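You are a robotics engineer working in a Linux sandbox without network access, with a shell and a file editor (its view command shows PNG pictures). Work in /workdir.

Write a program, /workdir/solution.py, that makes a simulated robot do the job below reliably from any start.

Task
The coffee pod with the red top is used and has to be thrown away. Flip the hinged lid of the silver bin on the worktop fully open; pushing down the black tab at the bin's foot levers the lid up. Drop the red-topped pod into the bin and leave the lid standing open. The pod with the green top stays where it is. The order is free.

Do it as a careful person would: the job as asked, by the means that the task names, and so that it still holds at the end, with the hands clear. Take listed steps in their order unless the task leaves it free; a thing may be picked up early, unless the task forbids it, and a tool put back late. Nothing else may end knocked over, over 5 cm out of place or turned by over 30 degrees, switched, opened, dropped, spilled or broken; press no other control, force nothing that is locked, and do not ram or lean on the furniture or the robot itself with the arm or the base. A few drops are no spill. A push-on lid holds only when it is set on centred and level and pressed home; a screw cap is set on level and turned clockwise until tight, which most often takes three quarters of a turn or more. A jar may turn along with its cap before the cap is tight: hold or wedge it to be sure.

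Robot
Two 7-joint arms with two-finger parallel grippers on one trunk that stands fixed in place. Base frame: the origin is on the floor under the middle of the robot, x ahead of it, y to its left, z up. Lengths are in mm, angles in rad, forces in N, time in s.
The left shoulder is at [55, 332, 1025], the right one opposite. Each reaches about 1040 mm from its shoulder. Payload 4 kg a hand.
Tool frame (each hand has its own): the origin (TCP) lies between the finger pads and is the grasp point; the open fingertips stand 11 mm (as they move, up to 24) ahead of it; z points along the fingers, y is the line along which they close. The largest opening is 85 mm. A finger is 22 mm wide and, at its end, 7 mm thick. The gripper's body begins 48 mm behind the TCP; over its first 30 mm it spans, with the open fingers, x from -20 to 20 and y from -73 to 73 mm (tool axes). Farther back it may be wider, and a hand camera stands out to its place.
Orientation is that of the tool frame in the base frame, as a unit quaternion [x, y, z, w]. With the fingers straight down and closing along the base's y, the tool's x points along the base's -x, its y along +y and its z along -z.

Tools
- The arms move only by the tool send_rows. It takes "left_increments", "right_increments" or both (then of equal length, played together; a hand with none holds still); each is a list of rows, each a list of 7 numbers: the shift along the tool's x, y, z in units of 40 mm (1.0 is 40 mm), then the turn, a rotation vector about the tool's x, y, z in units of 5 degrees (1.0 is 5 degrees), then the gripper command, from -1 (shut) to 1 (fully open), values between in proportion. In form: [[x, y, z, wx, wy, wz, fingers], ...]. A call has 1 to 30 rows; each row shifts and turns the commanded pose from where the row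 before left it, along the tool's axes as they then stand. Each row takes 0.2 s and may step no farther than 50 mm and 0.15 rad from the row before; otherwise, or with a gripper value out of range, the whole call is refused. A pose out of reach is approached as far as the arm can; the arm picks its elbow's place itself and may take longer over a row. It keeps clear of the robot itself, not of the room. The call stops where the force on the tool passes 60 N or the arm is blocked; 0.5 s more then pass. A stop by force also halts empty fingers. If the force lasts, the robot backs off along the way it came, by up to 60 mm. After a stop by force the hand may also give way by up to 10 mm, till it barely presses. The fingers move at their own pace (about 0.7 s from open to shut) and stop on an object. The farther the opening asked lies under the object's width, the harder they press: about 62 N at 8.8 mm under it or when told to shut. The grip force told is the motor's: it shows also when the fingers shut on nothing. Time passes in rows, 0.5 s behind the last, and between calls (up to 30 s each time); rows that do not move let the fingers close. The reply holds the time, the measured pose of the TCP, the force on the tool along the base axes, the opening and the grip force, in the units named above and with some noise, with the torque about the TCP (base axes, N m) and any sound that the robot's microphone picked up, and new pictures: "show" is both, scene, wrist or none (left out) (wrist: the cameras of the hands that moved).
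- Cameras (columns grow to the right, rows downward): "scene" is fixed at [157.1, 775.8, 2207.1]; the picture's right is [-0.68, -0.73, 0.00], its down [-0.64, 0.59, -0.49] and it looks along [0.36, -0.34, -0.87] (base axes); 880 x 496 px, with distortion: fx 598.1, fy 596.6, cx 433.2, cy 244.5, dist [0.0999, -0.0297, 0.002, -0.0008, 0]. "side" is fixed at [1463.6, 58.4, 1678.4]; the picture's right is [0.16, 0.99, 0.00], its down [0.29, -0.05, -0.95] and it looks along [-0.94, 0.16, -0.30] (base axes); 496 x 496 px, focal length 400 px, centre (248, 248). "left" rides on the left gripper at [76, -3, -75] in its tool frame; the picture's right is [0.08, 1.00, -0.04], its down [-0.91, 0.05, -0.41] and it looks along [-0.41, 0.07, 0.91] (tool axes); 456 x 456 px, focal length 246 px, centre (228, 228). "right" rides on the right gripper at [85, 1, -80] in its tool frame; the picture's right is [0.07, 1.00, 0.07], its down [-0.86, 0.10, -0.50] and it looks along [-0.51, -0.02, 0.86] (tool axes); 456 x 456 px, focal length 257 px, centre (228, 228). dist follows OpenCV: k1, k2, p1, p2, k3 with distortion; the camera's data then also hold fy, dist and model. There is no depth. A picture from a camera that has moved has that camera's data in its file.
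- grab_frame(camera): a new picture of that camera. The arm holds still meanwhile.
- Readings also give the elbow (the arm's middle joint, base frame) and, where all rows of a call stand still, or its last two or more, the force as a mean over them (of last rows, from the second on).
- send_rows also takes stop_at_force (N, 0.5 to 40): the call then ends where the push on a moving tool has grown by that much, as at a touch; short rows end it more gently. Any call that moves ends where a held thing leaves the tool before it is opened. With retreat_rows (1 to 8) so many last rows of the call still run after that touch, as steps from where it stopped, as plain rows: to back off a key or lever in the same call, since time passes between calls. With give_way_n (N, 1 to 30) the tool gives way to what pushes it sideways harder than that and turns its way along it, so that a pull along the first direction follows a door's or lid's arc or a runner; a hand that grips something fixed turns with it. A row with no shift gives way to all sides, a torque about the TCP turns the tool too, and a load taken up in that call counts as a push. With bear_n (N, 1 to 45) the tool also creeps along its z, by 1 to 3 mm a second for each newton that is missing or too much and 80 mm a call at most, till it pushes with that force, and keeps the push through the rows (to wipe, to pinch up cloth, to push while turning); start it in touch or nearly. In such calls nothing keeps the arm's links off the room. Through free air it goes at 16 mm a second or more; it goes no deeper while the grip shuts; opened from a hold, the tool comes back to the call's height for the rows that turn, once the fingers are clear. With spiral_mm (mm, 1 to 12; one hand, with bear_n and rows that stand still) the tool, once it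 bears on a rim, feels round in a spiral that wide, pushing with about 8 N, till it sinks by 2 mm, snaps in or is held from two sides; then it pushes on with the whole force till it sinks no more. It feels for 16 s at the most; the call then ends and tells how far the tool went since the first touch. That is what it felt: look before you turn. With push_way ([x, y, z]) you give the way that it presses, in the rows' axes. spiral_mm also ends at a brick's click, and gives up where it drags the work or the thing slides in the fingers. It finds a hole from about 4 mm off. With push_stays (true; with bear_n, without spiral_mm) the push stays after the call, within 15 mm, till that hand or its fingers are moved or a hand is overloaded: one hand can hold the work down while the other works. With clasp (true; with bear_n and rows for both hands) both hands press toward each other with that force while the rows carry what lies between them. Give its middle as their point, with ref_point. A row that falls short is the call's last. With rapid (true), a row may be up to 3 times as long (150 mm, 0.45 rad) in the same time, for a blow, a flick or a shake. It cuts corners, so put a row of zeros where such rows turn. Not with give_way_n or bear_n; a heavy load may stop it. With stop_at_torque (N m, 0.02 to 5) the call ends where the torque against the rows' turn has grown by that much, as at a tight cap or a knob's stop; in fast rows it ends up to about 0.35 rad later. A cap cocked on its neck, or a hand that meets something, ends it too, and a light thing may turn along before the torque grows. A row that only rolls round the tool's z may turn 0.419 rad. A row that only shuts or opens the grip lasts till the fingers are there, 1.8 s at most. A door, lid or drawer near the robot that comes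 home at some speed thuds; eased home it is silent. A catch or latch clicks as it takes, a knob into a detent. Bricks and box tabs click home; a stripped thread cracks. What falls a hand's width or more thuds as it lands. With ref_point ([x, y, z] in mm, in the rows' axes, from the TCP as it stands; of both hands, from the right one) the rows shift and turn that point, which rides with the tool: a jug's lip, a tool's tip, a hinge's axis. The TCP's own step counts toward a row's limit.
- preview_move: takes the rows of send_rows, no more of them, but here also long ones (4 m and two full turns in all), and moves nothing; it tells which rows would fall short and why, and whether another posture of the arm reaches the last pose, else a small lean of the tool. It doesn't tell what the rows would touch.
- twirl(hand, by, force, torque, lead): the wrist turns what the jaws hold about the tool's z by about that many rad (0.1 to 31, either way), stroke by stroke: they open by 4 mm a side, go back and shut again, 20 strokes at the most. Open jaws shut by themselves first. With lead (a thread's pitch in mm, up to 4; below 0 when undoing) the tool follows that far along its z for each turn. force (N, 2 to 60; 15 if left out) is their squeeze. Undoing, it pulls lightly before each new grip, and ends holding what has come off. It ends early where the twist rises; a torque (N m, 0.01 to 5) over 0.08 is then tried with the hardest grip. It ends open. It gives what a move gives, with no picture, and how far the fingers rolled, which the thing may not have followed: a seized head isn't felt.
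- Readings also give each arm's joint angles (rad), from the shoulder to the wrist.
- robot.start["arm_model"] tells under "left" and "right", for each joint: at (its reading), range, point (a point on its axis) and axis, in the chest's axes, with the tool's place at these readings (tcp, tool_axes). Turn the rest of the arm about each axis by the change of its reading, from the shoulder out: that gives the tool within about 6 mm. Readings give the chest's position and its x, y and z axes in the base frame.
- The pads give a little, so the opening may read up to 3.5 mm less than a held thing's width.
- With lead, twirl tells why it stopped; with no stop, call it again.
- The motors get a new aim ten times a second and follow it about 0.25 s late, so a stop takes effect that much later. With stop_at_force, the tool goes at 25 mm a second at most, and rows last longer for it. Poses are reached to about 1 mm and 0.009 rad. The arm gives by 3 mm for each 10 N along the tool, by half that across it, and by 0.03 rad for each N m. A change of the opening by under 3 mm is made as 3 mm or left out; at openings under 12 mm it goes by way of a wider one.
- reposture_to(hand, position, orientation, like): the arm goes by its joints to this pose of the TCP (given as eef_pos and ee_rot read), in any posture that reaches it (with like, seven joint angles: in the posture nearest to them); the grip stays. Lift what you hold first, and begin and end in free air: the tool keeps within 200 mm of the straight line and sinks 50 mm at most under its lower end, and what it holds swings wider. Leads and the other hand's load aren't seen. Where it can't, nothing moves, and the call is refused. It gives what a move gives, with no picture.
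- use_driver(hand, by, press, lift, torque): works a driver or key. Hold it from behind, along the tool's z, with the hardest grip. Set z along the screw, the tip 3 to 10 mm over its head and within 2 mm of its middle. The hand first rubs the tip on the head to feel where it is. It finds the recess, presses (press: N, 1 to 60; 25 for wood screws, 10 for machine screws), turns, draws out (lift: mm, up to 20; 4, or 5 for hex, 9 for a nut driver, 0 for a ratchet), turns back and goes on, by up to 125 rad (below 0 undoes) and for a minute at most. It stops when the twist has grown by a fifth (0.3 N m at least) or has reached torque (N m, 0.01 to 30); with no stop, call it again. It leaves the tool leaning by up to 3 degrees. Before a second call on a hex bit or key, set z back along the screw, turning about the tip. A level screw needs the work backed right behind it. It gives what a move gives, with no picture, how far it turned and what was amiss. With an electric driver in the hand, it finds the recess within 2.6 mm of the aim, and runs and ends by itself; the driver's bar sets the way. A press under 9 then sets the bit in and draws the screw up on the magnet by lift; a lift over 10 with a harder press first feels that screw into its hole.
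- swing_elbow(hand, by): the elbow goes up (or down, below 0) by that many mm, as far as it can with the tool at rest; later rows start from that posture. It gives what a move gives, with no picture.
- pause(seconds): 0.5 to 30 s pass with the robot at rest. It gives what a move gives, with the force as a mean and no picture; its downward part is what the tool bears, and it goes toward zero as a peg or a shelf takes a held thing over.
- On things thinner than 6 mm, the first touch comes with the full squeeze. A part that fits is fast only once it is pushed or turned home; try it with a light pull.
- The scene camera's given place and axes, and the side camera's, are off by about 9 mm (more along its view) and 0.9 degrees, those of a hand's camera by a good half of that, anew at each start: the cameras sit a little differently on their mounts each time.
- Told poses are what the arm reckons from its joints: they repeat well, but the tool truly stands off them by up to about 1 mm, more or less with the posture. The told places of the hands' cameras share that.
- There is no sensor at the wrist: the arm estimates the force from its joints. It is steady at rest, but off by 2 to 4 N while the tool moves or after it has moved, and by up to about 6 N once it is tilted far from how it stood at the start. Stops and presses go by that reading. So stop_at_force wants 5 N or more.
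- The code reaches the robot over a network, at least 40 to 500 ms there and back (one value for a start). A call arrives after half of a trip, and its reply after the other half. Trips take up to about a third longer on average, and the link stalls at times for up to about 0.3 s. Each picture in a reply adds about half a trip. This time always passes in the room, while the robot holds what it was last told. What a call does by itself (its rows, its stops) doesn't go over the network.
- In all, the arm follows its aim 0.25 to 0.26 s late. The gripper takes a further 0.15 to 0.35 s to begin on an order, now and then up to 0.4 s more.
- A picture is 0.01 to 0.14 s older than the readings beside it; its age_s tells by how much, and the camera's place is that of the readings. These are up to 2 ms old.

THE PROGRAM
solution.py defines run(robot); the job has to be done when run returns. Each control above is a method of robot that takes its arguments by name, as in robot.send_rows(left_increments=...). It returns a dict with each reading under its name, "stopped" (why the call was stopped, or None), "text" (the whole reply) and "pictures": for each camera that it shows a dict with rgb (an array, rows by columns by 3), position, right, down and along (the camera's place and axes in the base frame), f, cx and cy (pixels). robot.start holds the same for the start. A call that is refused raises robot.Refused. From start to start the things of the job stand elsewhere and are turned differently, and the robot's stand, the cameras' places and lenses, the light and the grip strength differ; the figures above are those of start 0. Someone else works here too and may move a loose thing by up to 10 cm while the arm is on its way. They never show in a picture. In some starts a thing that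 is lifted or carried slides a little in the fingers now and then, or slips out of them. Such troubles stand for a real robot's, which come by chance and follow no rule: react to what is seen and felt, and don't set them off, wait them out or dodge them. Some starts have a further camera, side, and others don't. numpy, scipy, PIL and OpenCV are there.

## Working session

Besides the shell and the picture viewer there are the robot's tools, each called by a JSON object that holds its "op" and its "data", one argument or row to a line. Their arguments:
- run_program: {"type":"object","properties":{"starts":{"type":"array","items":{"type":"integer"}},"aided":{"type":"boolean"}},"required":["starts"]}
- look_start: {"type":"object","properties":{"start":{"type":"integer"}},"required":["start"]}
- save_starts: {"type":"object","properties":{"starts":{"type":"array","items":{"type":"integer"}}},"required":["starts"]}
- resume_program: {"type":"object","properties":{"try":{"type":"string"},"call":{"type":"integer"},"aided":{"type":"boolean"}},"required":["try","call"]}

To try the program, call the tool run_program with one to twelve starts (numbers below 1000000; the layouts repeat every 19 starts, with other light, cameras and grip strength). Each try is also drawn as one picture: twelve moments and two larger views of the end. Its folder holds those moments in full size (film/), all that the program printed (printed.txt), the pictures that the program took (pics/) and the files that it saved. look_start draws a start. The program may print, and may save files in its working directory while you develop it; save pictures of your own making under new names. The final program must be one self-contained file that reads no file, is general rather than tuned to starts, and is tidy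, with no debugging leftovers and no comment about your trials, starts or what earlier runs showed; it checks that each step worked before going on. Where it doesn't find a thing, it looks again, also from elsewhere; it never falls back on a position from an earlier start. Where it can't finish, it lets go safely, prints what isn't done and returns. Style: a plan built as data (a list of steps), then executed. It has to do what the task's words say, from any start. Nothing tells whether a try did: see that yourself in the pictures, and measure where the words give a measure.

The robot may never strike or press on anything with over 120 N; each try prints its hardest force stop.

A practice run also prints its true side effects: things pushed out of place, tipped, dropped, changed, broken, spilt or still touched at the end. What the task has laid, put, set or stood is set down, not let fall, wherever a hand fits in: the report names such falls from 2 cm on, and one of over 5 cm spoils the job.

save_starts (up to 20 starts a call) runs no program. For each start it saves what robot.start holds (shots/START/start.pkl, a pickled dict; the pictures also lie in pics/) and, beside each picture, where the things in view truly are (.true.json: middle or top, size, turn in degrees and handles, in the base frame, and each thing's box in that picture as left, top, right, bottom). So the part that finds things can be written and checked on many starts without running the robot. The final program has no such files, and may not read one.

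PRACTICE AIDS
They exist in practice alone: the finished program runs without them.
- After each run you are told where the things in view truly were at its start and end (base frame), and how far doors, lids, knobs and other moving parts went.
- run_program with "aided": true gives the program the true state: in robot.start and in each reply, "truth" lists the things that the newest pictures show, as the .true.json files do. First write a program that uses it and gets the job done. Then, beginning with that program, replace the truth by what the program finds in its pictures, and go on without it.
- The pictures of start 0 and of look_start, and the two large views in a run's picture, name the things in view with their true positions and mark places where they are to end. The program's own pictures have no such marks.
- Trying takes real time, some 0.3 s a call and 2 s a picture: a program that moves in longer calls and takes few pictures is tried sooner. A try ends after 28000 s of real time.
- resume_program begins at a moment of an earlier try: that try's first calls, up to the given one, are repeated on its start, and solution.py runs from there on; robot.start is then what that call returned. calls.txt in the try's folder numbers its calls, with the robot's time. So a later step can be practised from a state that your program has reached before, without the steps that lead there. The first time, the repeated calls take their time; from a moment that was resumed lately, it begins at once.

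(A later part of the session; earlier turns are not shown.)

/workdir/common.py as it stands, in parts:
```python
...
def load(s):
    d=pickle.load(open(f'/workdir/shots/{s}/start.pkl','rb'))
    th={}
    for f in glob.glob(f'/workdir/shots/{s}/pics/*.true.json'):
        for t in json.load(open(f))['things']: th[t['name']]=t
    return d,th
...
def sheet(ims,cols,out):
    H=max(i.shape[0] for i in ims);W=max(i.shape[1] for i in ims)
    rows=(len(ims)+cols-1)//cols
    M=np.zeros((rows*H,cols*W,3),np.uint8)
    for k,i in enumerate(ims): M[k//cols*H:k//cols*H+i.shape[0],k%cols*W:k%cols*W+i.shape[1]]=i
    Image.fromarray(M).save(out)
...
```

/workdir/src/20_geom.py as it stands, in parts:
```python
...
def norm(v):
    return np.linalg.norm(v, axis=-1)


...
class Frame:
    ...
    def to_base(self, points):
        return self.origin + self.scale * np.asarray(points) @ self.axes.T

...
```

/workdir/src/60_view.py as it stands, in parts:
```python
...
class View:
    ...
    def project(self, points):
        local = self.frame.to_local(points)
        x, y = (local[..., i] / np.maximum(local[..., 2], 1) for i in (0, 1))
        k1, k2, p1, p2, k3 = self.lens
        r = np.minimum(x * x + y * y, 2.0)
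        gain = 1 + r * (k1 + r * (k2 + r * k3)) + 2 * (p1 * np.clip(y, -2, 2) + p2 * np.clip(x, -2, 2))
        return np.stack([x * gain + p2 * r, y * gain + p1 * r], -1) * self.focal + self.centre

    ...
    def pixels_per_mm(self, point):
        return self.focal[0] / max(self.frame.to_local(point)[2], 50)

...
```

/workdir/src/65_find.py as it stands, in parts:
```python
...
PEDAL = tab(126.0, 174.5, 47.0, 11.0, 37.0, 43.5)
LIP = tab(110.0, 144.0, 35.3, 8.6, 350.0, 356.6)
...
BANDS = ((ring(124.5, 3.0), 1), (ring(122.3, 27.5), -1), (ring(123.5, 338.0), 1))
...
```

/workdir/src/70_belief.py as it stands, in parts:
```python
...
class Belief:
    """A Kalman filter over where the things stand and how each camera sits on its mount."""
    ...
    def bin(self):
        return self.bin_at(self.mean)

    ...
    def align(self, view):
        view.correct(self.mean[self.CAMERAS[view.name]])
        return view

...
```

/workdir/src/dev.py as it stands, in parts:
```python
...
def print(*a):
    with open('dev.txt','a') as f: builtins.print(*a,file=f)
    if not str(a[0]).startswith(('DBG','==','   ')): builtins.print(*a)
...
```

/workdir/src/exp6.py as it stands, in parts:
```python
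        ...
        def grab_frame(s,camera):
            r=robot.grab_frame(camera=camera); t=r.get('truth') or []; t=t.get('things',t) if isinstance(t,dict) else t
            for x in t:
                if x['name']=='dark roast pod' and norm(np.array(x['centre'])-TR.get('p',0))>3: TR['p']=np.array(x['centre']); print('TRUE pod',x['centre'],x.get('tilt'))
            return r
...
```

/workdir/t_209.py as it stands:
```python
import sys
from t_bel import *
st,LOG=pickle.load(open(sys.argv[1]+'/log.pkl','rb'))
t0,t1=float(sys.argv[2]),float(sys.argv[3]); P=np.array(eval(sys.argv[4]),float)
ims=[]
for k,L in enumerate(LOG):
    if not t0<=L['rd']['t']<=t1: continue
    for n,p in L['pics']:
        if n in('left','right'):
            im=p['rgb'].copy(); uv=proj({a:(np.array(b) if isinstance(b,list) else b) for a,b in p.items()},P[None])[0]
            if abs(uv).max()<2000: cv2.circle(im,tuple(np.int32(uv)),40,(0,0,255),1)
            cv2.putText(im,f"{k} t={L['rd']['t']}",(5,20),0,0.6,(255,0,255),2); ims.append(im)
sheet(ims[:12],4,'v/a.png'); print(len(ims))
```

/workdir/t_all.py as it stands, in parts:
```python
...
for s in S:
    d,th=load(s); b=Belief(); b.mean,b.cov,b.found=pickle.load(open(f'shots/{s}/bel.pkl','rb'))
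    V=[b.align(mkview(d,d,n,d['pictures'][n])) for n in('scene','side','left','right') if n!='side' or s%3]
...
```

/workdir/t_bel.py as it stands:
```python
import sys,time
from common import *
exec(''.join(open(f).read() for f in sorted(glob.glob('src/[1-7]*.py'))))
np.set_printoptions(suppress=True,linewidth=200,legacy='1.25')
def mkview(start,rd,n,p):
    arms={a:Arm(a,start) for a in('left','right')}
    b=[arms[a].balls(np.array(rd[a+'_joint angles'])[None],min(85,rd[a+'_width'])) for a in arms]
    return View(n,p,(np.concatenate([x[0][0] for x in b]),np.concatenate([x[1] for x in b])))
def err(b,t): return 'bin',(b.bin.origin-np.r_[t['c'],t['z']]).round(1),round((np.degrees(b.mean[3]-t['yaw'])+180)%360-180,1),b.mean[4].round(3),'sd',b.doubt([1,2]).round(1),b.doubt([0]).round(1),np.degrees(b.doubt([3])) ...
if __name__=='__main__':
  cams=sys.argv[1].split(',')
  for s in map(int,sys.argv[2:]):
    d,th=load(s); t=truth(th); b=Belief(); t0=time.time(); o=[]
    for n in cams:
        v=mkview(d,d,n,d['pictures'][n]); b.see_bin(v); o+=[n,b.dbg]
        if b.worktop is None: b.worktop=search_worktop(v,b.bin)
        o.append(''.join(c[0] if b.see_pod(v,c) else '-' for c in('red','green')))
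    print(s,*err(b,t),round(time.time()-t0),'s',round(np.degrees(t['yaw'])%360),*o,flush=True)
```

```bash
cd /workdir && for s in 253; do echo ---- $s; cat runs/018_start$s/dev.txt | sed "s/\['bin', 'green', 'heading', 'red'\]/ALL/" | cut -c1-200 | grep -v fallen | sed -n '1,90p' ; done;  cat runs/018_start248/dev.txt | sed "s/\['bin', 'green', 'heading', 'red'\]/ALL/" | cut -c1-200 | grep -v fallen | sed -n '28,60p'
```

```text
---- 253
TRUE pod [910.0, -157.0, 937.0] 0
   study ['scene', 'side', 'left', 'right'] {'bin'}
   lid True [0.0, 112.0, 38.0]
== find_bin t=0.0 cpu=6.5 bin [717.  158.8 918.2] 216.5 0.992 sd 8.5 lid 0.0 red [ 908.4 -151.8] ALL [212.  97. 368. 253.] [None, None, None] 
   travel left [ 135.  617. 1256.] 138 t=22.3 cpu=0.8 
   travel right [ 498.  -66. 1219.] 59 t=26.6 cpu=1.3 
   study ['scene', 'side', 'right'] {'bin', 'green', 'red'}
   travel right [ 647. -184. 1166.] 57 t=34.9 cpu=0.0 
   study ['scene', 'side', 'right'] {'bin', 'green', 'red'}
== inspect_bin t=34.9 cpu=6.5 bin [717.4 156.8 914.9] 216.4 0.996 sd 3.8 lid 0.0 red [ 908.7 -155.2] ALL [212.  97. 368. 253.] [None, None, None] 
== find_basket t=34.9 cpu=0.4 bin [717.4 156.8 914.9] 216.4 0.996 sd 3.8 lid 0.0 red [ 908.7 -155.2] ALL [312. 177. 332. 185.] [None, None, None] 
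== share_out_work t=34.9 cpu=5.9 bin [717.4 156.8 914.9] 216.4 0.996 sd 3.8 lid 0.0 red [ 908.7 -155.2] ALL [312. 177. 332. 185.] [('right', 39), ('left', 76), None] 
   travel right [ 580.   63. 1019.] 39 t=53.0 cpu=0.2 
   study ['scene', 'side', 'right'] {'bin', 'green', 'red'}
DBG pedal [ 0.9  0.9 -1.3] [-1.4 -0.5 13.7]
   lid True [69.5, 157.0, 63.0]
== press_pedal t=64.8 cpu=2.4 bin [717.8 157.6 914. ] 216.4 1.001 sd 2.1 lid 68.0 red [ 910.3 -156. ] ALL [312. 177. 332. 185.] [('right', 39), ('left', 76), None] 
   travel left [ 714.  134. 1450.] 86 t=85.8 cpu=0.3 
   study ['scene', 'side'] {'bin'}
DBG lid None None [ 0.3  0.3 -0.6] [ 2.2 -1.3  2.8]
== push_lid t=93.6 cpu=2.1 bin [717.8 157.6 914. ] 216.4 1.001 sd 2.1 lid 94.0 red [ 910.4 -156.1] ALL [312. 177. 332. 185.] [('right', 39), ('left', 86), None] 
== let_go t=97.7 cpu=0.0 bin [717.8 157.6 914. ] 216.4 1.001 sd 2.1 lid 94.0 red [ 910.4 -156.1] ALL [312. 177. 332. 185.] [('right', 39), ('left', 86), None] 
   study ['scene', 'side', 'left', 'right'] {'bin'}
   lid True [94.5, 162.0, 41.0]
== check_lid t=97.7 cpu=1.7 bin [717.8 157.6 913.9] 216.3 1.001 sd 2.1 lid 94.5 red [ 910.5 -156.3] ALL [312. 177. 332. 185.] [('right', 39), ('left', 86), None] 
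   study ['scene', 'side'] {'bin', 'green', 'red'}
== find_pod t=97.7 cpu=1.3 bin [717.8 157.6 913.9] 216.3 1.001 sd 2.1 lid 94.5 red [ 910.5 -156.4] ALL [312. 177. 332. 185.] [('right', 39), ('left', 86), None] 
== choose_grasp t=97.7 cpu=18.2 bin [717.8 157.6 913.9] 216.3 1.001 sd 2.1 lid 94.5 red [ 910.5 -156.4] ALL [312. 177. 332. 185.] [('right', 39), ('left', 86), ('right', 43)] 
   travel left [ 141.  605. 1143.] 169 t=129.0 cpu=0.2 
   travel right [ 855. -163. 1001.] 43 t=139.9 cpu=0.3 
   study ['scene', 'side', 'right'] {'bin', 'green'}
DBG grip 38.4 46.4 54.7
== pick_up_pod t=150.0 cpu=2.3 bin [717.5 157.3 914.2] 216.3 1.002 sd 1.6 lid 94.5 red [ 910.3 -157.3] ALL [312. 177. 332. 185.] [('right', 39), ('left', 86), ('right', 43)] 
harness: let fall from [ 910. -156. 1004.]
DBG carried 12 [-0.2   0.43  0.32 -0.03  0.09 -0.12 -0.54] [ 220.7 -283.8 -317.3]
DBG grip 33.4 33.6 0.2
DBG grip 28.4 28.4 0.0
== drop_pod t=156.6 cpu=0.0 bin [717.5 157.3 914.2] 216.3 1.002 sd 1.6 lid 94.5 red [ 910.3 -157.3] ALL [312. 177. 332. 185.] [('right', 39), ('left', 86), ('right', 43)] raised
drop_pod: the pod is not in the fingers
== let_go t=156.6 cpu=0.0 bin [717.5 157.3 914.2] 216.3 1.002 sd 1.6 lid 94.5 red [ 910.3 -157.3] ALL [312. 177. 332. 185.] [('right', 39), ('left', 86), ('right', 43)] 
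== let_go t=156.6 cpu=0.0 bin [717.5 157.3 914.2] 216.3 1.002 sd 1.6 lid 94.5 red [ 910.3 -157.3] ALL [312. 177. 332. 185.] [('right', 39), ('left', 86), ('right', 43)] 
TRUE pod [984.0, -222.0, 935.0] 82
   study ['scene', 'side', 'right'] {'bin', 'green'}
== find_pod t=156.6 cpu=1.7 bin [717.5 157.3 914.2] 52.3 1.002 sd 1.6 lid 94.5 red [ 984.2 -222.3] ALL [312. 177. 332. 185.] [('right', 39), ('left', 86), ('right', 43)] 
== choose_grasp t=156.6 cpu=22.0 bin [717.5 157.3 914.2] 52.3 1.002 sd 1.6 lid 94.5 red [ 984.2 -222.3] ALL [312. 177. 332. 185.] [('right', 39), ('left', 86), ('right', 36)] 
   travel right [ 912. -231.  986.] 36 t=186.8 cpu=0.1 
   study ['scene', 'side', 'right'] {'bin', 'green'}
DBG grip 38.4 45.6 59.8
== pick_up_pod t=196.6 cpu=1.8 bin [717.5 157.3 914.2] 52.0 1.002 sd 1.6 lid 94.5 red [ 984.2 -222.5] ALL [312. 177. 332. 185.] [('right', 39), ('left', 86), ('right', 36)] 
DBG carried 2 [ 0.01 -0.    0.01  0.01 -0.   -0.01 -0.01] [-0.6  0.2  0. ]
TRUE pod [686.0, 192.0, 1316.0] 59
   study ['scene', 'side'] {'bin'}
   lid False [1.5000000000000002, 16.0, 13.0]
harness: putting back
   travel right [ 912. -230.  986.] 36 t=224.4 cpu=1.1 
== put_pod_back t=232.7 cpu=1.1 bin [717.5 157.3 914.1] 52.1 1.002 sd 1.6 lid 94.0 red [ 984.2 -222.5] ALL [312. 177. 332. 185.] [('right', 39), ('left', 86), ('right', 36)] 
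TRUE pod [985.0, -224.0, 935.0] 82
== drop_pod t=232.7 cpu=2.2 bin [717.5 157.3 914.1] 52.1 1.002 sd 1.6 lid 94.0 red [ 984.2 -222.5] ALL [312. 177. 332. 185.] [('right', 39), ('left', 86), ('right', 36)] raised
drop_pod: harness
== let_go t=232.7 cpu=0.0 bin [717.5 157.3 914.1] 52.1 1.002 sd 1.6 lid 94.0 red [ 984.2 -222.5] ALL [312. 177. 332. 185.] [('right', 39), ('left', 86), ('right', 36)] 
== let_go t=232.7 cpu=0.0 bin [717.5 157.3 914.1] 52.1 1.002 sd 1.6 lid 94.0 red [ 984.2 -222.5] ALL [312. 177. 332. 185.] [('right', 39), ('left', 86), ('right', 36)] 
   study ['scene', 'side', 'right'] {'bin', 'green'}
== find_pod t=232.7 cpu=1.7 bin [717.5 157.4 914.1] 52.1 1.002 sd 1.6 lid 94.0 red [ 985.9 -222.9] ALL [312. 177. 332. 185.] [('right', 39), ('left', 86), ('right', 36)] 
== choose_grasp t=232.7 cpu=21.6 bin [717.5 157.4 914.1] 52.1 1.002 sd 1.6 lid 94.0 red [ 985.9 -222.9] ALL [312. 177. 332. 185.] [('right', 39), ('left', 86), ('right', 39)] 
   travel right [ 914. -226.  986.] 39 t=258.0 cpu=0.0 
   study ['scene', 'side', 'right'] {'bin', 'green'}
DBG grip 38.4 44.4 54.8
== pick_up_pod t=268.6 cpu=1.7 bin [717.5 157.4 914.1] 52.2 1.002 sd 1.6 lid 94.0 red [ 984.3 -224.5] ALL [312. 177. 332. 185.] [('right', 39), ('left', 86), ('right', 39)] 
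DBG carried 2 [ 0.03 -0.    0.07 -0.   -0.05 -0.02  0.01] [-0.9  0.7  0.9]
TRUE pod [680.0, 205.0, 1317.0] 59
   study ['scene', 'side'] {'bin'}
   lid False [50.5, 12.0, 13.0]
DBG drop 44.4 54.2
DBG heard True
== drop_pod t=290.2 cpu=1.0 bin [717.5 157.4 914.1] 52.2 1.002 sd 1.6 lid 94.0 red [ 984.3 -224.5] ALL [312. 177. 332. 185.] [('right', 39), ('left', 86), ('right', 39)] 
   travel right [ 361. -391. 1131.] 173 t=302.9 cpu=0.3 
   travel left [ 574.  238. 1330.] 35 t=308.7 cpu=0.8 
TRUE pod [740.0, 175.0, 959.0] 82
   study ['scene', 'side', 'left'] {'bin'}
DBG inbin True [1.43 0.58]
== check_pod t=308.7 cpu=2.5 bin [717.5 157.4 914.1] 52.3 1.002 sd 1.6 lid 94.0 red [ 984.3 -224.5] ALL [312. 177. 332. 185.] [('right', 39), ('left', 86), ('right', 39)] 
   travel left [ 213.  636. 1206.] 177 t=316.5 cpu=0.1 
== clear_hands t=316.5 cpu=0.5 bin [717.5 157.4 914.1] 52.3 1.002 sd 1.6 lid 94.0 red [ 984.3 -224.5] ALL [312. 177. 332. 185.] [('right', 39), ('left', 86), ('right', 39)] 
   study ['scene', 'side', 'left', 'right'] {'bin'}
   lid False [55.5, 13.0, 10.0]
   travel left [ 431.  282. 1436.] 58 t=324.8 cpu=0.1 
   lid True [75.0, 51.0, 37.0]
== check_lid t=324.8 cpu=3.2 bin [717.5 157.4 914.1] 52.3 1.002 sd 1.6 lid 75.0 red [ 984.3 -224.5] ALL [312. 177. 332. 185.] [('right', 39), ('left', 86), ('right', 39)] raised
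check_lid: the lid stands at 75 degrees
== let_go t=324.8 cpu=0.0 bin [717.5 157.4 914.1] 52.3 1.002 sd 1.6 lid 0.0 red [ 984.3 -224.5] ALL [312. 177. 332. 185.] [('right', 39), ('left', 86), ('right', 39)] 
   travel right [852.  -7. 987.] 38 t=128.1 cpu=0.3 
   study ['scene', 'side', 'right'] {'bin'}
DBG grip 38.4 43.9 23.6
DBG grip 33.4 43.9 37.7
== pick_up_pod t=139.9 cpu=2.1 bin [649.1 213.9 907.4] 182.1 0.999 sd 1.5 lid 94.5 red [911.2  16.3] ALL [264. 153. 272. 173.] [('right', 43), ('left', 80), ('right', 38)] 
DBG carried 12 [-0.01 -0.02 -0.03  0.04  0.02 -0.03  0.01] [-1.5 -2.7 -1.2]
TRUE pod [622.0, 188.0, 1306.0] 6
   study ['scene', 'side'] {'bin'}
   lid True [94.5, 87.0, 38.0]
harness: putting back
DBG grip 28.4 28.3 0.0
   travel right [852.  -9. 987.] 38 t=153.8 cpu=0.1 raised
== put_pod_back t=153.8 cpu=0.1 bin [649.1 213.9 907.4] 182.1 0.999 sd 1.4 lid 94.0 red [911.2  16.3] ALL [264. 153. 272. 173.] [('right', 43), ('left', 80), ('right', 38)] raised
== drop_pod t=153.8 cpu=1.1 bin [649.1 213.9 907.4] 182.1 0.999 sd 1.4 lid 94.0 red [911.2  16.3] ALL [264. 153. 272. 173.] [('right', 43), ('left', 80), ('right', 38)] raised
drop_pod: the pod is not in the fingers
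== let_go t=153.8 cpu=0.0 bin [649.1 213.9 907.4] 182.1 0.999 sd 1.4 lid 94.0 red [911.2  16.3] ALL [264. 153. 272. 173.] [('right', 43), ('left', 80), ('right', 38)] 
== let_go t=153.8 cpu=0.0 bin [649.1 213.9 907.4] 182.1 0.999 sd 1.4 lid 94.0 red [911.2  16.3] ALL [264. 153. 272. 173.] [('right', 43), ('left', 80), ('right', 38)] 
TRUE pod [925.0, 16.0, 927.0] 82
   study ['scene', 'side', 'right'] {'bin'}
== find_pod t=153.8 cpu=1.7 bin [649.  213.9 907.4] 182.1 0.999 sd 1.4 lid 94.0 red [924.1  14.2] ALL [264. 153. 272. 173.] [('right', 43), ('left', 80), ('right', 38)] 
== choose_grasp t=153.8 cpu=18.0 bin [649.  213.9 907.4] 182.1 0.999 sd 1.4 lid 94.0 red [924.1  14.2] ALL [264. 153. 272. 173.] [('right', 43), ('left', 80), ('right', 38)] 
   travel right [859. -13. 982.] 38 t=177.3 cpu=0.0 
   study ['scene', 'side', 'right'] {'bin'}
DBG grip 38.4 43.6 22.7
DBG grip 33.4 43.6 39.2
== pick_up_pod t=188.9 cpu=1.7 bin [649.  213.9 907.4] 182.1 0.999 sd 1.4 lid 94.0 red [921.2  12.9] ALL [264. 153. 272. 173.] [('right', 43), ('left', 80), ('right', 38)] 
DBG carried 12 [-0.01 -0.   -0.03  0.    0.03 -0.   -0.01] [-0.7  0.1 -1.3]
TRUE pod [632.0, 194.0, 1306.0] 79
   study ['scene', 'side'] {'bin'}
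   lid True [94.5, 88.0, 36.0]
DBG drop 43.2 37.6
DBG heard True
== drop_pod t=202.6 cpu=1.0 bin [649.  213.9 907.4] 182.1 0.999 sd 1.4 lid 94.5 red [921.2  12.9] ALL [264. 153. 272. 173.] [('right', 43), ('left', 80), ('right', 38)] 
```

```bash
cd /workdir && grep -H "   lid " runs/01[3-8]*/dev.txt runs/01[23]*/printed.txt | python -c "
import sys,re
R=[]
for l in sys.stdin:
    m=re.search(r'runs/(\S+?)/.*lid (\w+) \[(.*)\]',l)
    if m: a,e,r=map(float,m[3].split(',')); R.append((e-max(r,0),m[1],round(a,1),e,r))
R.sort(); print(len(R)); [print(x) for x in R[:45]]
"; cat > t_ov.py <<'E'
from t_bel import *
ims=[]
for s in map(int,sys.argv[1:]):
    d,th=load(s); b=Belief(); b.mean,b.cov,b.found=pickle.load(open(f'shots/{s}/bel.pkl','rb'))
    for n in('scene','side','left','right'):
        v=b.align(mkview(d,d,n,d['pictures'][n])); im=d['pictures'][n]['rgb'].copy()
        c=b.bin.to_base([0,0,170]); u=v.project(c); k=380/(520*v.pixels_per_mm(c))
        if n in('left','right'): u=np.array([228,228]);k=380/456
        im[v.free_depth<norm(c-v.frame.origin),2]=255
        im=cv2.warpAffine(im,np.array([[k,0,190-k*u[0]],[0,k,190-k*u[1]]]),(380,380))
        for P in (PEDAL,LIP,BANDS[0][0],BANDS[2][0]):
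            for q in (v.project(b.bin.to_base(P))-u)*k+190:
                if abs(q).max()<1000: cv2.circle(im,tuple(np.int32(q)),1,(0,255,0),-1)
        cv2.putText(im,f'{s} {n}',(0,14),0,.5,(255,0,255)); ims.append(im)
sheet(ims,4,'v/a.png')
E
python t_ov.py 1017 1008 1092 1041 1051
```

```text
244
(-6.0, '013_start194', 0.0, 75.0, 81.0)
(-1.0, '018_start253', 50.5, 12.0, 13.0)
(3.0, '018_start253', 1.5, 16.0, 13.0)
(3.0, '018_start253', 55.5, 13.0, 10.0)
(9.0, '016_start242', 68.0, 58.0, 49.0)
(10.0, '013_start194', 0.0, 88.0, 78.0)
(11.0, '017_start242', 68.0, 58.0, 47.0)
(13.0, '013_start194', 93.5, 91.0, 78.0)
(14.0, '013_start191', 64.5, 29.0, 15.0)
(14.0, '018_start253', 75.0, 51.0, 37.0)
(19.0, '013_start197', 94.0, 78.0, 59.0)
(23.0, '016_start242', 0.0, 41.0, 18.0)
(23.0, '017_start242', 0.0, 41.0, 18.0)
(26.0, '016_start229', 0.0, 54.0, 28.0)
(26.0, '017_start229', 0.0, 54.0, 28.0)
(27.0, '016_start246', 0.0, 51.0, 24.0)
(30.0, '013_start191', 93.5, 40.0, 10.0)
(31.0, '016_start242', 96.5, 44.0, 13.0)
(31.0, '017_start230', 94.0, 69.0, 38.0)
(32.0, '013_start191', 93.0, 41.0, 9.0)
(32.0, '018_start248', 68.5, 116.0, 84.0)
(33.0, '013_start197', 94.0, 81.0, 48.0)
(35.0, '017_start243', 0.0, 45.0, 10.0)
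(36.0, '012_start11', 93.5, 62.0, 26.0)
(36.0, '013_start191', 93.5, 39.0, 3.0)
(36.0, '013_start199', 1.0, 58.0, 22.0)
(36.0, '017_start244', 95.0, 57.0, 21.0)
(37.0, '016_start230', 69.0, 74.0, 37.0)
(37.0, '017_start232', 93.5, 94.0, 57.0)
(38.0, '012_start17', 94.0, 62.0, 24.0)
(38.0, '017_start230', 68.5, 72.0, 34.0)
(39.0, '012_start17', 94.0, 59.0, 20.0)
(39.0, '017_start230', 94.0, 75.0, 36.0)
(39.0, '017_start243', 69.0, 84.0, 45.0)
(40.0, '016_start229', 68.0, 52.0, 12.0)
(40.0, '017_start229', 68.0, 52.0, 12.0)
(40.0, '017_start232', 93.0, 109.0, 69.0)
(41.0, '013_start196', 94.0, 79.0, 38.0)
(42.0, '017_start242', 96.5, 53.0, 11.0)
(43.0, '012_start17', 68.5, 57.0, 14.0)
(43.0, '013_start192', 94.0, 69.0, 26.0)
(43.0, '013_start197', 14.5, 104.0, 61.0)
(43.0, '016_start241', 0.0, 91.0, 48.0)
(43.0, '017_start241', 0.0, 91.0, 48.0)
(44.0, '012_start17', 68.5, 58.0, 14.0)
```

View /workdir/v/a.png

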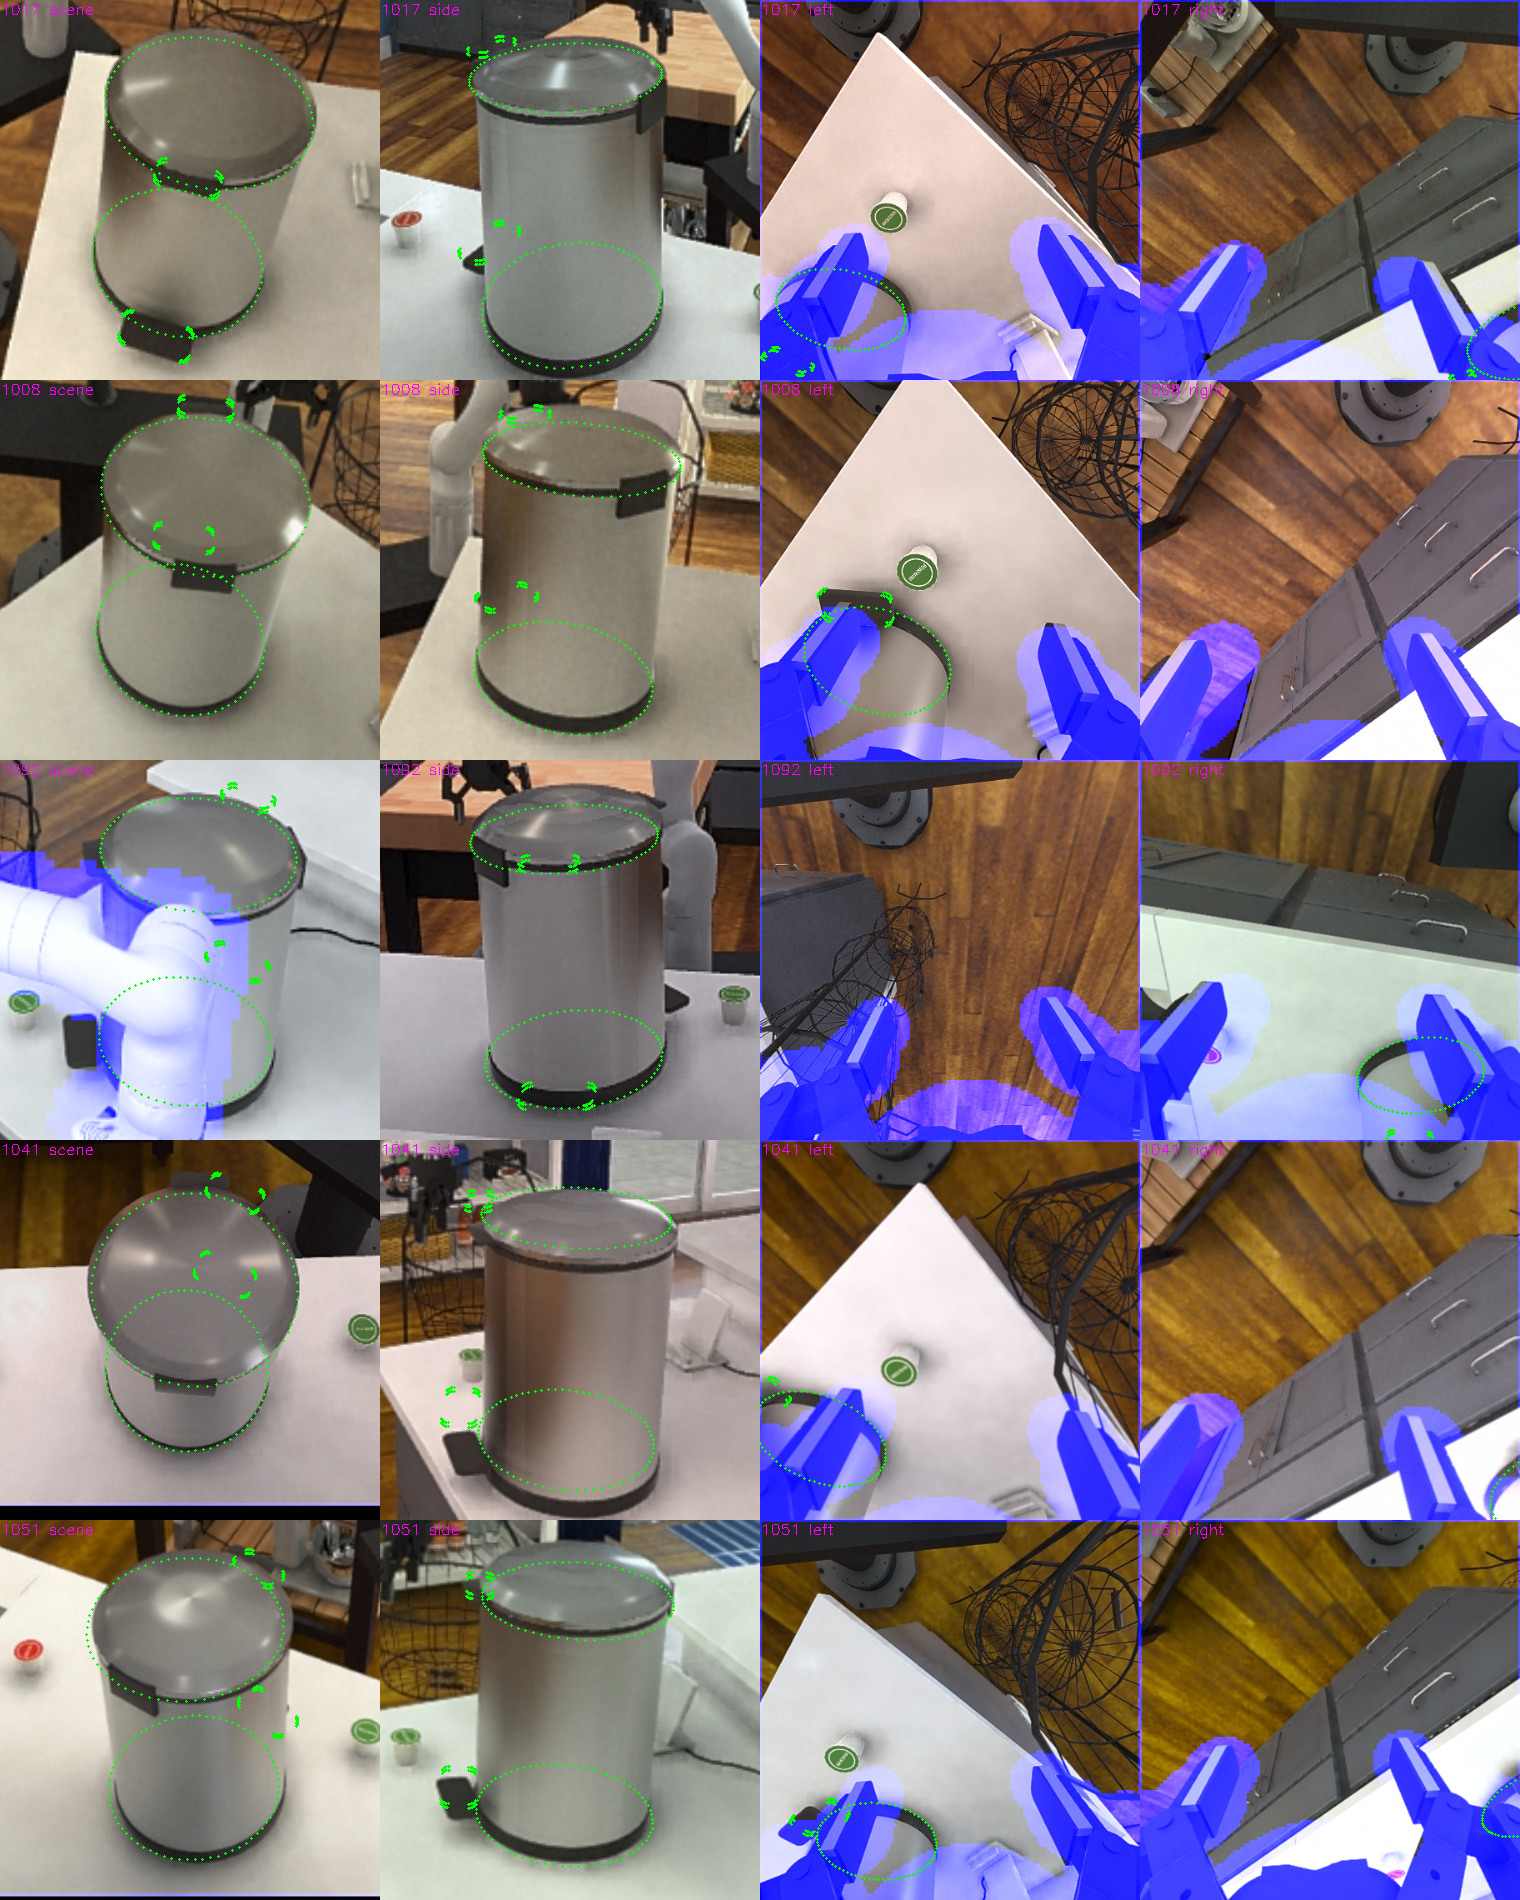

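```bash
cd /workdir && sed -n '22,45p' runs/018_start250/calls.txt | cut -c1-260; python t_209.py runs/018_start250 50 105 "[761,226,959]"
```

```text
22 42.3 s reposture_to
23 42.6 s grab_frame
24 43.1 s grab_frame
25 43.5 s grab_frame
26 53.2 s send_rows
27 55.3 s reposture_to
28 55.6 s grab_frame
29 56.0 s grab_frame
30 56.5 s grab_frame
31 59.6 s send_rows
32 63.3 s send_rows
33 64.6 s send_rows
34 66.5 s send_rows
35 69.9 s reposture_to
36 70.3 s grab_frame
37 70.8 s grab_frame
38 71.2 s grab_frame
39 76.8 s reposture_to
40 77.1 s grab_frame
41 77.6 s grab_frame
42 78.1 s grab_frame
43 83.2 s reposture_to
44 85.6 s reposture_to
45 86.0 s grab_frame
6
```

View /workdir/runs/018_start250/film.png

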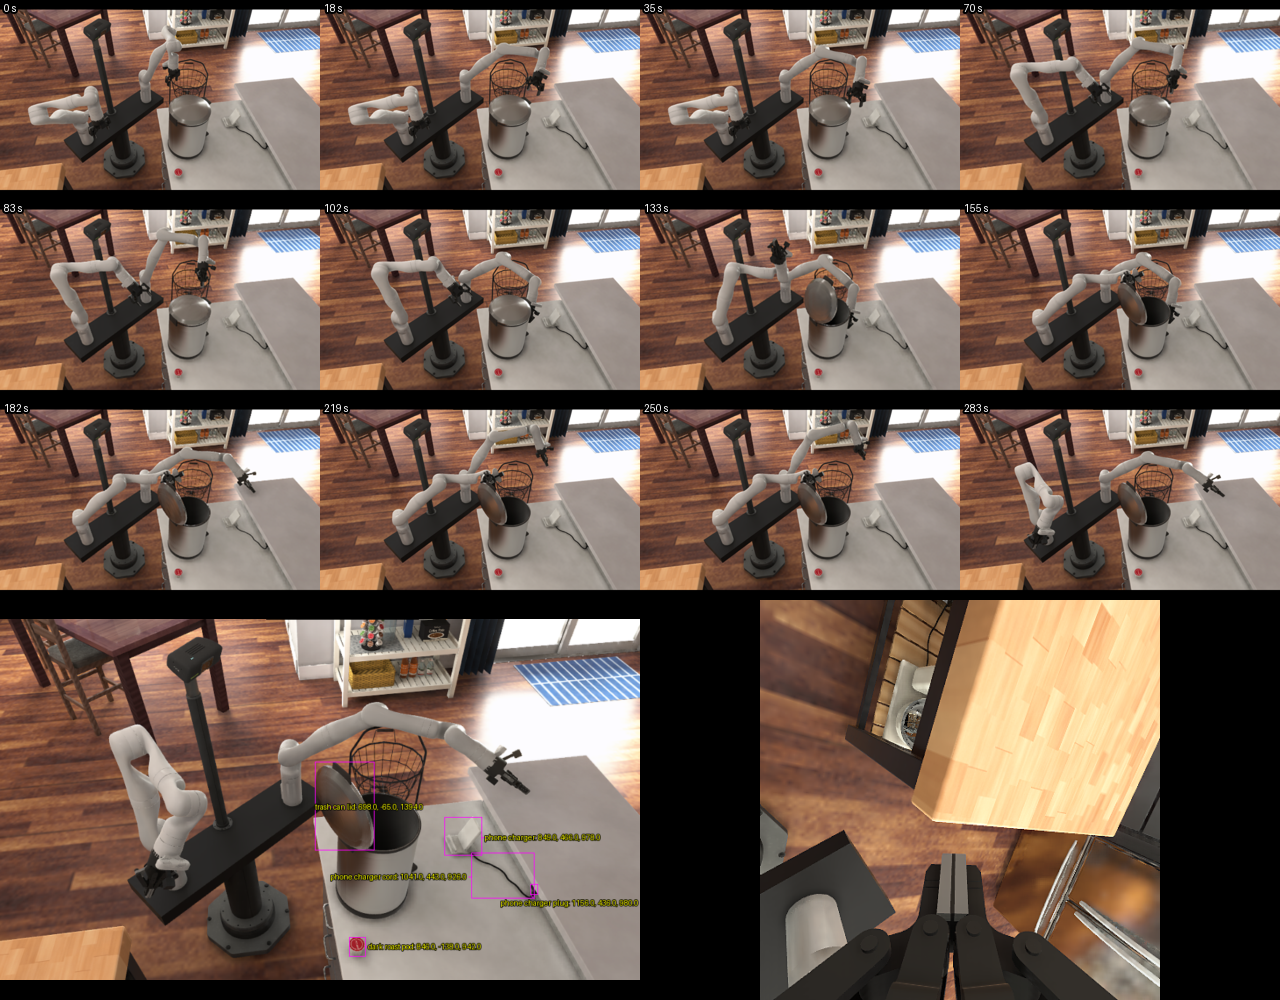

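```bash
cd /workdir && cat > solution.py <<'E'
def run(robot):
    print(robot.start['text'][:900])
    robot.grab_frame(camera='side')
    raise SystemExit
E
```

```text
(no output)
```

{"op": "resume_program", "data": {
  "try": "018_start250",
  "call": 32,
  "aided": true
}}

```text
start 250: the program ran to its end; ended at 64 s after 1 calls; force stops 0; side effects: trash can pedal is still touched; basket stand is still touched; picture: runs/025_start250/film.png
truly, at the start (base frame, mm): trash can lid middle [730.0, 80.0, 1283.0], turned to -0.0 degrees (shut 0.0, open 94.0); dark roast pod middle [846.0, -138.0, 942.0], turned 144.0 degrees; house blend pod middle [551.0, 201.0, 942.0], turned -38.0 degrees; trash can pedal middle [761.0, 226.0, 959.0], turned to -0.0 degrees (shut 0.0, open 6.0)
truly, at the end (base frame, mm): trash can lid middle [728.0, 75.0, 1310.0], turned to 12.1 degrees (shut 0.0, open 94.0); dark roast pod middle [846.0, -138.0, 942.0], turned 144.0 degrees; trash can pedal middle [761.0, 226.0, 954.0], turned to 1.2 degrees (shut 0.0, open 6.0); trash can middle [729.0, 79.0, 1093.0], turned 168.0 degrees; house blend pod middle [551.0, 201.0, 942.0], turned -38.0 degrees; phone charger middle [849.0, 466.0, 978.0], turned -38.0 degrees; peninsula top drawer middle [762.0, 141.0, 733.0], slid to 0.0 (shut 0.0, open 410.0); phone charger cord middle [1041.0, 443.0, 926.0]; phone charger plug middle [1156.0, 436.0, 980.0], turned -38.0 degrees
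truly, parts that move: trash can lid turns from 0 (shut) to 94 (open) degrees: -0 at the start, -0 to 12.1 on the way, 12.1 at the end; trash can pedal turns from 0 (shut) to 6 (open) degrees: -0 at the start, -0 to 1.2 on the way, 1.2 at the end; peninsula top drawer slides from 0 (shut) to 410 (open) mm: 0 at the start, 0 to 0 on the way, 0 at the end
t: 63.3
left_eef_pos: [755.1, 244.6, 982.4]
left_ee_rot: [0.855, -0.298, 0.315, 0.286]
left_ft_force: [-1.3, 2.9, 15.7]
left_wrist_torque: [0.1, 0.53, 0.24]
left_width: 0.0
left_grasp_force: 21.9
left_joint angles: [2.594, -0.902, 2.505, 1.196, -0.443, 0.894, 1.1]
left_elbow: [348.8, 486.0, 1289.0]
right_eef_pos: [439.8, -18.3, 1233.2]
right_ee_rot: [0.108, 0.936, 0.178, 0.283]
right_ft_force: [-0.4, -1.4, -0.8]
right_wrist_torque: [0.18, -0.29, 0.04]
right_width: 85.1
right_grasp_force: 0.0
right_joint angles: [1.981, -0.084, 1.059, 1.522, 0.407, 1.059, 1.922]
right_elbow: [79.9, -354.0, 1445.0]
left joints allow a turn about the tool's z of: [2.793, -4.363]
the left upper arm leant on something, up to 57 N
chest position: [-0.8, -1.1, 1024.8]
chest axes: [[1.0, 0.0, 0.0007], [0.0, 1.0, 0.0012], [-0.0007, -0.0012, 1.0]]
hardest press of base, trunk or arm so far: 57 N
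```

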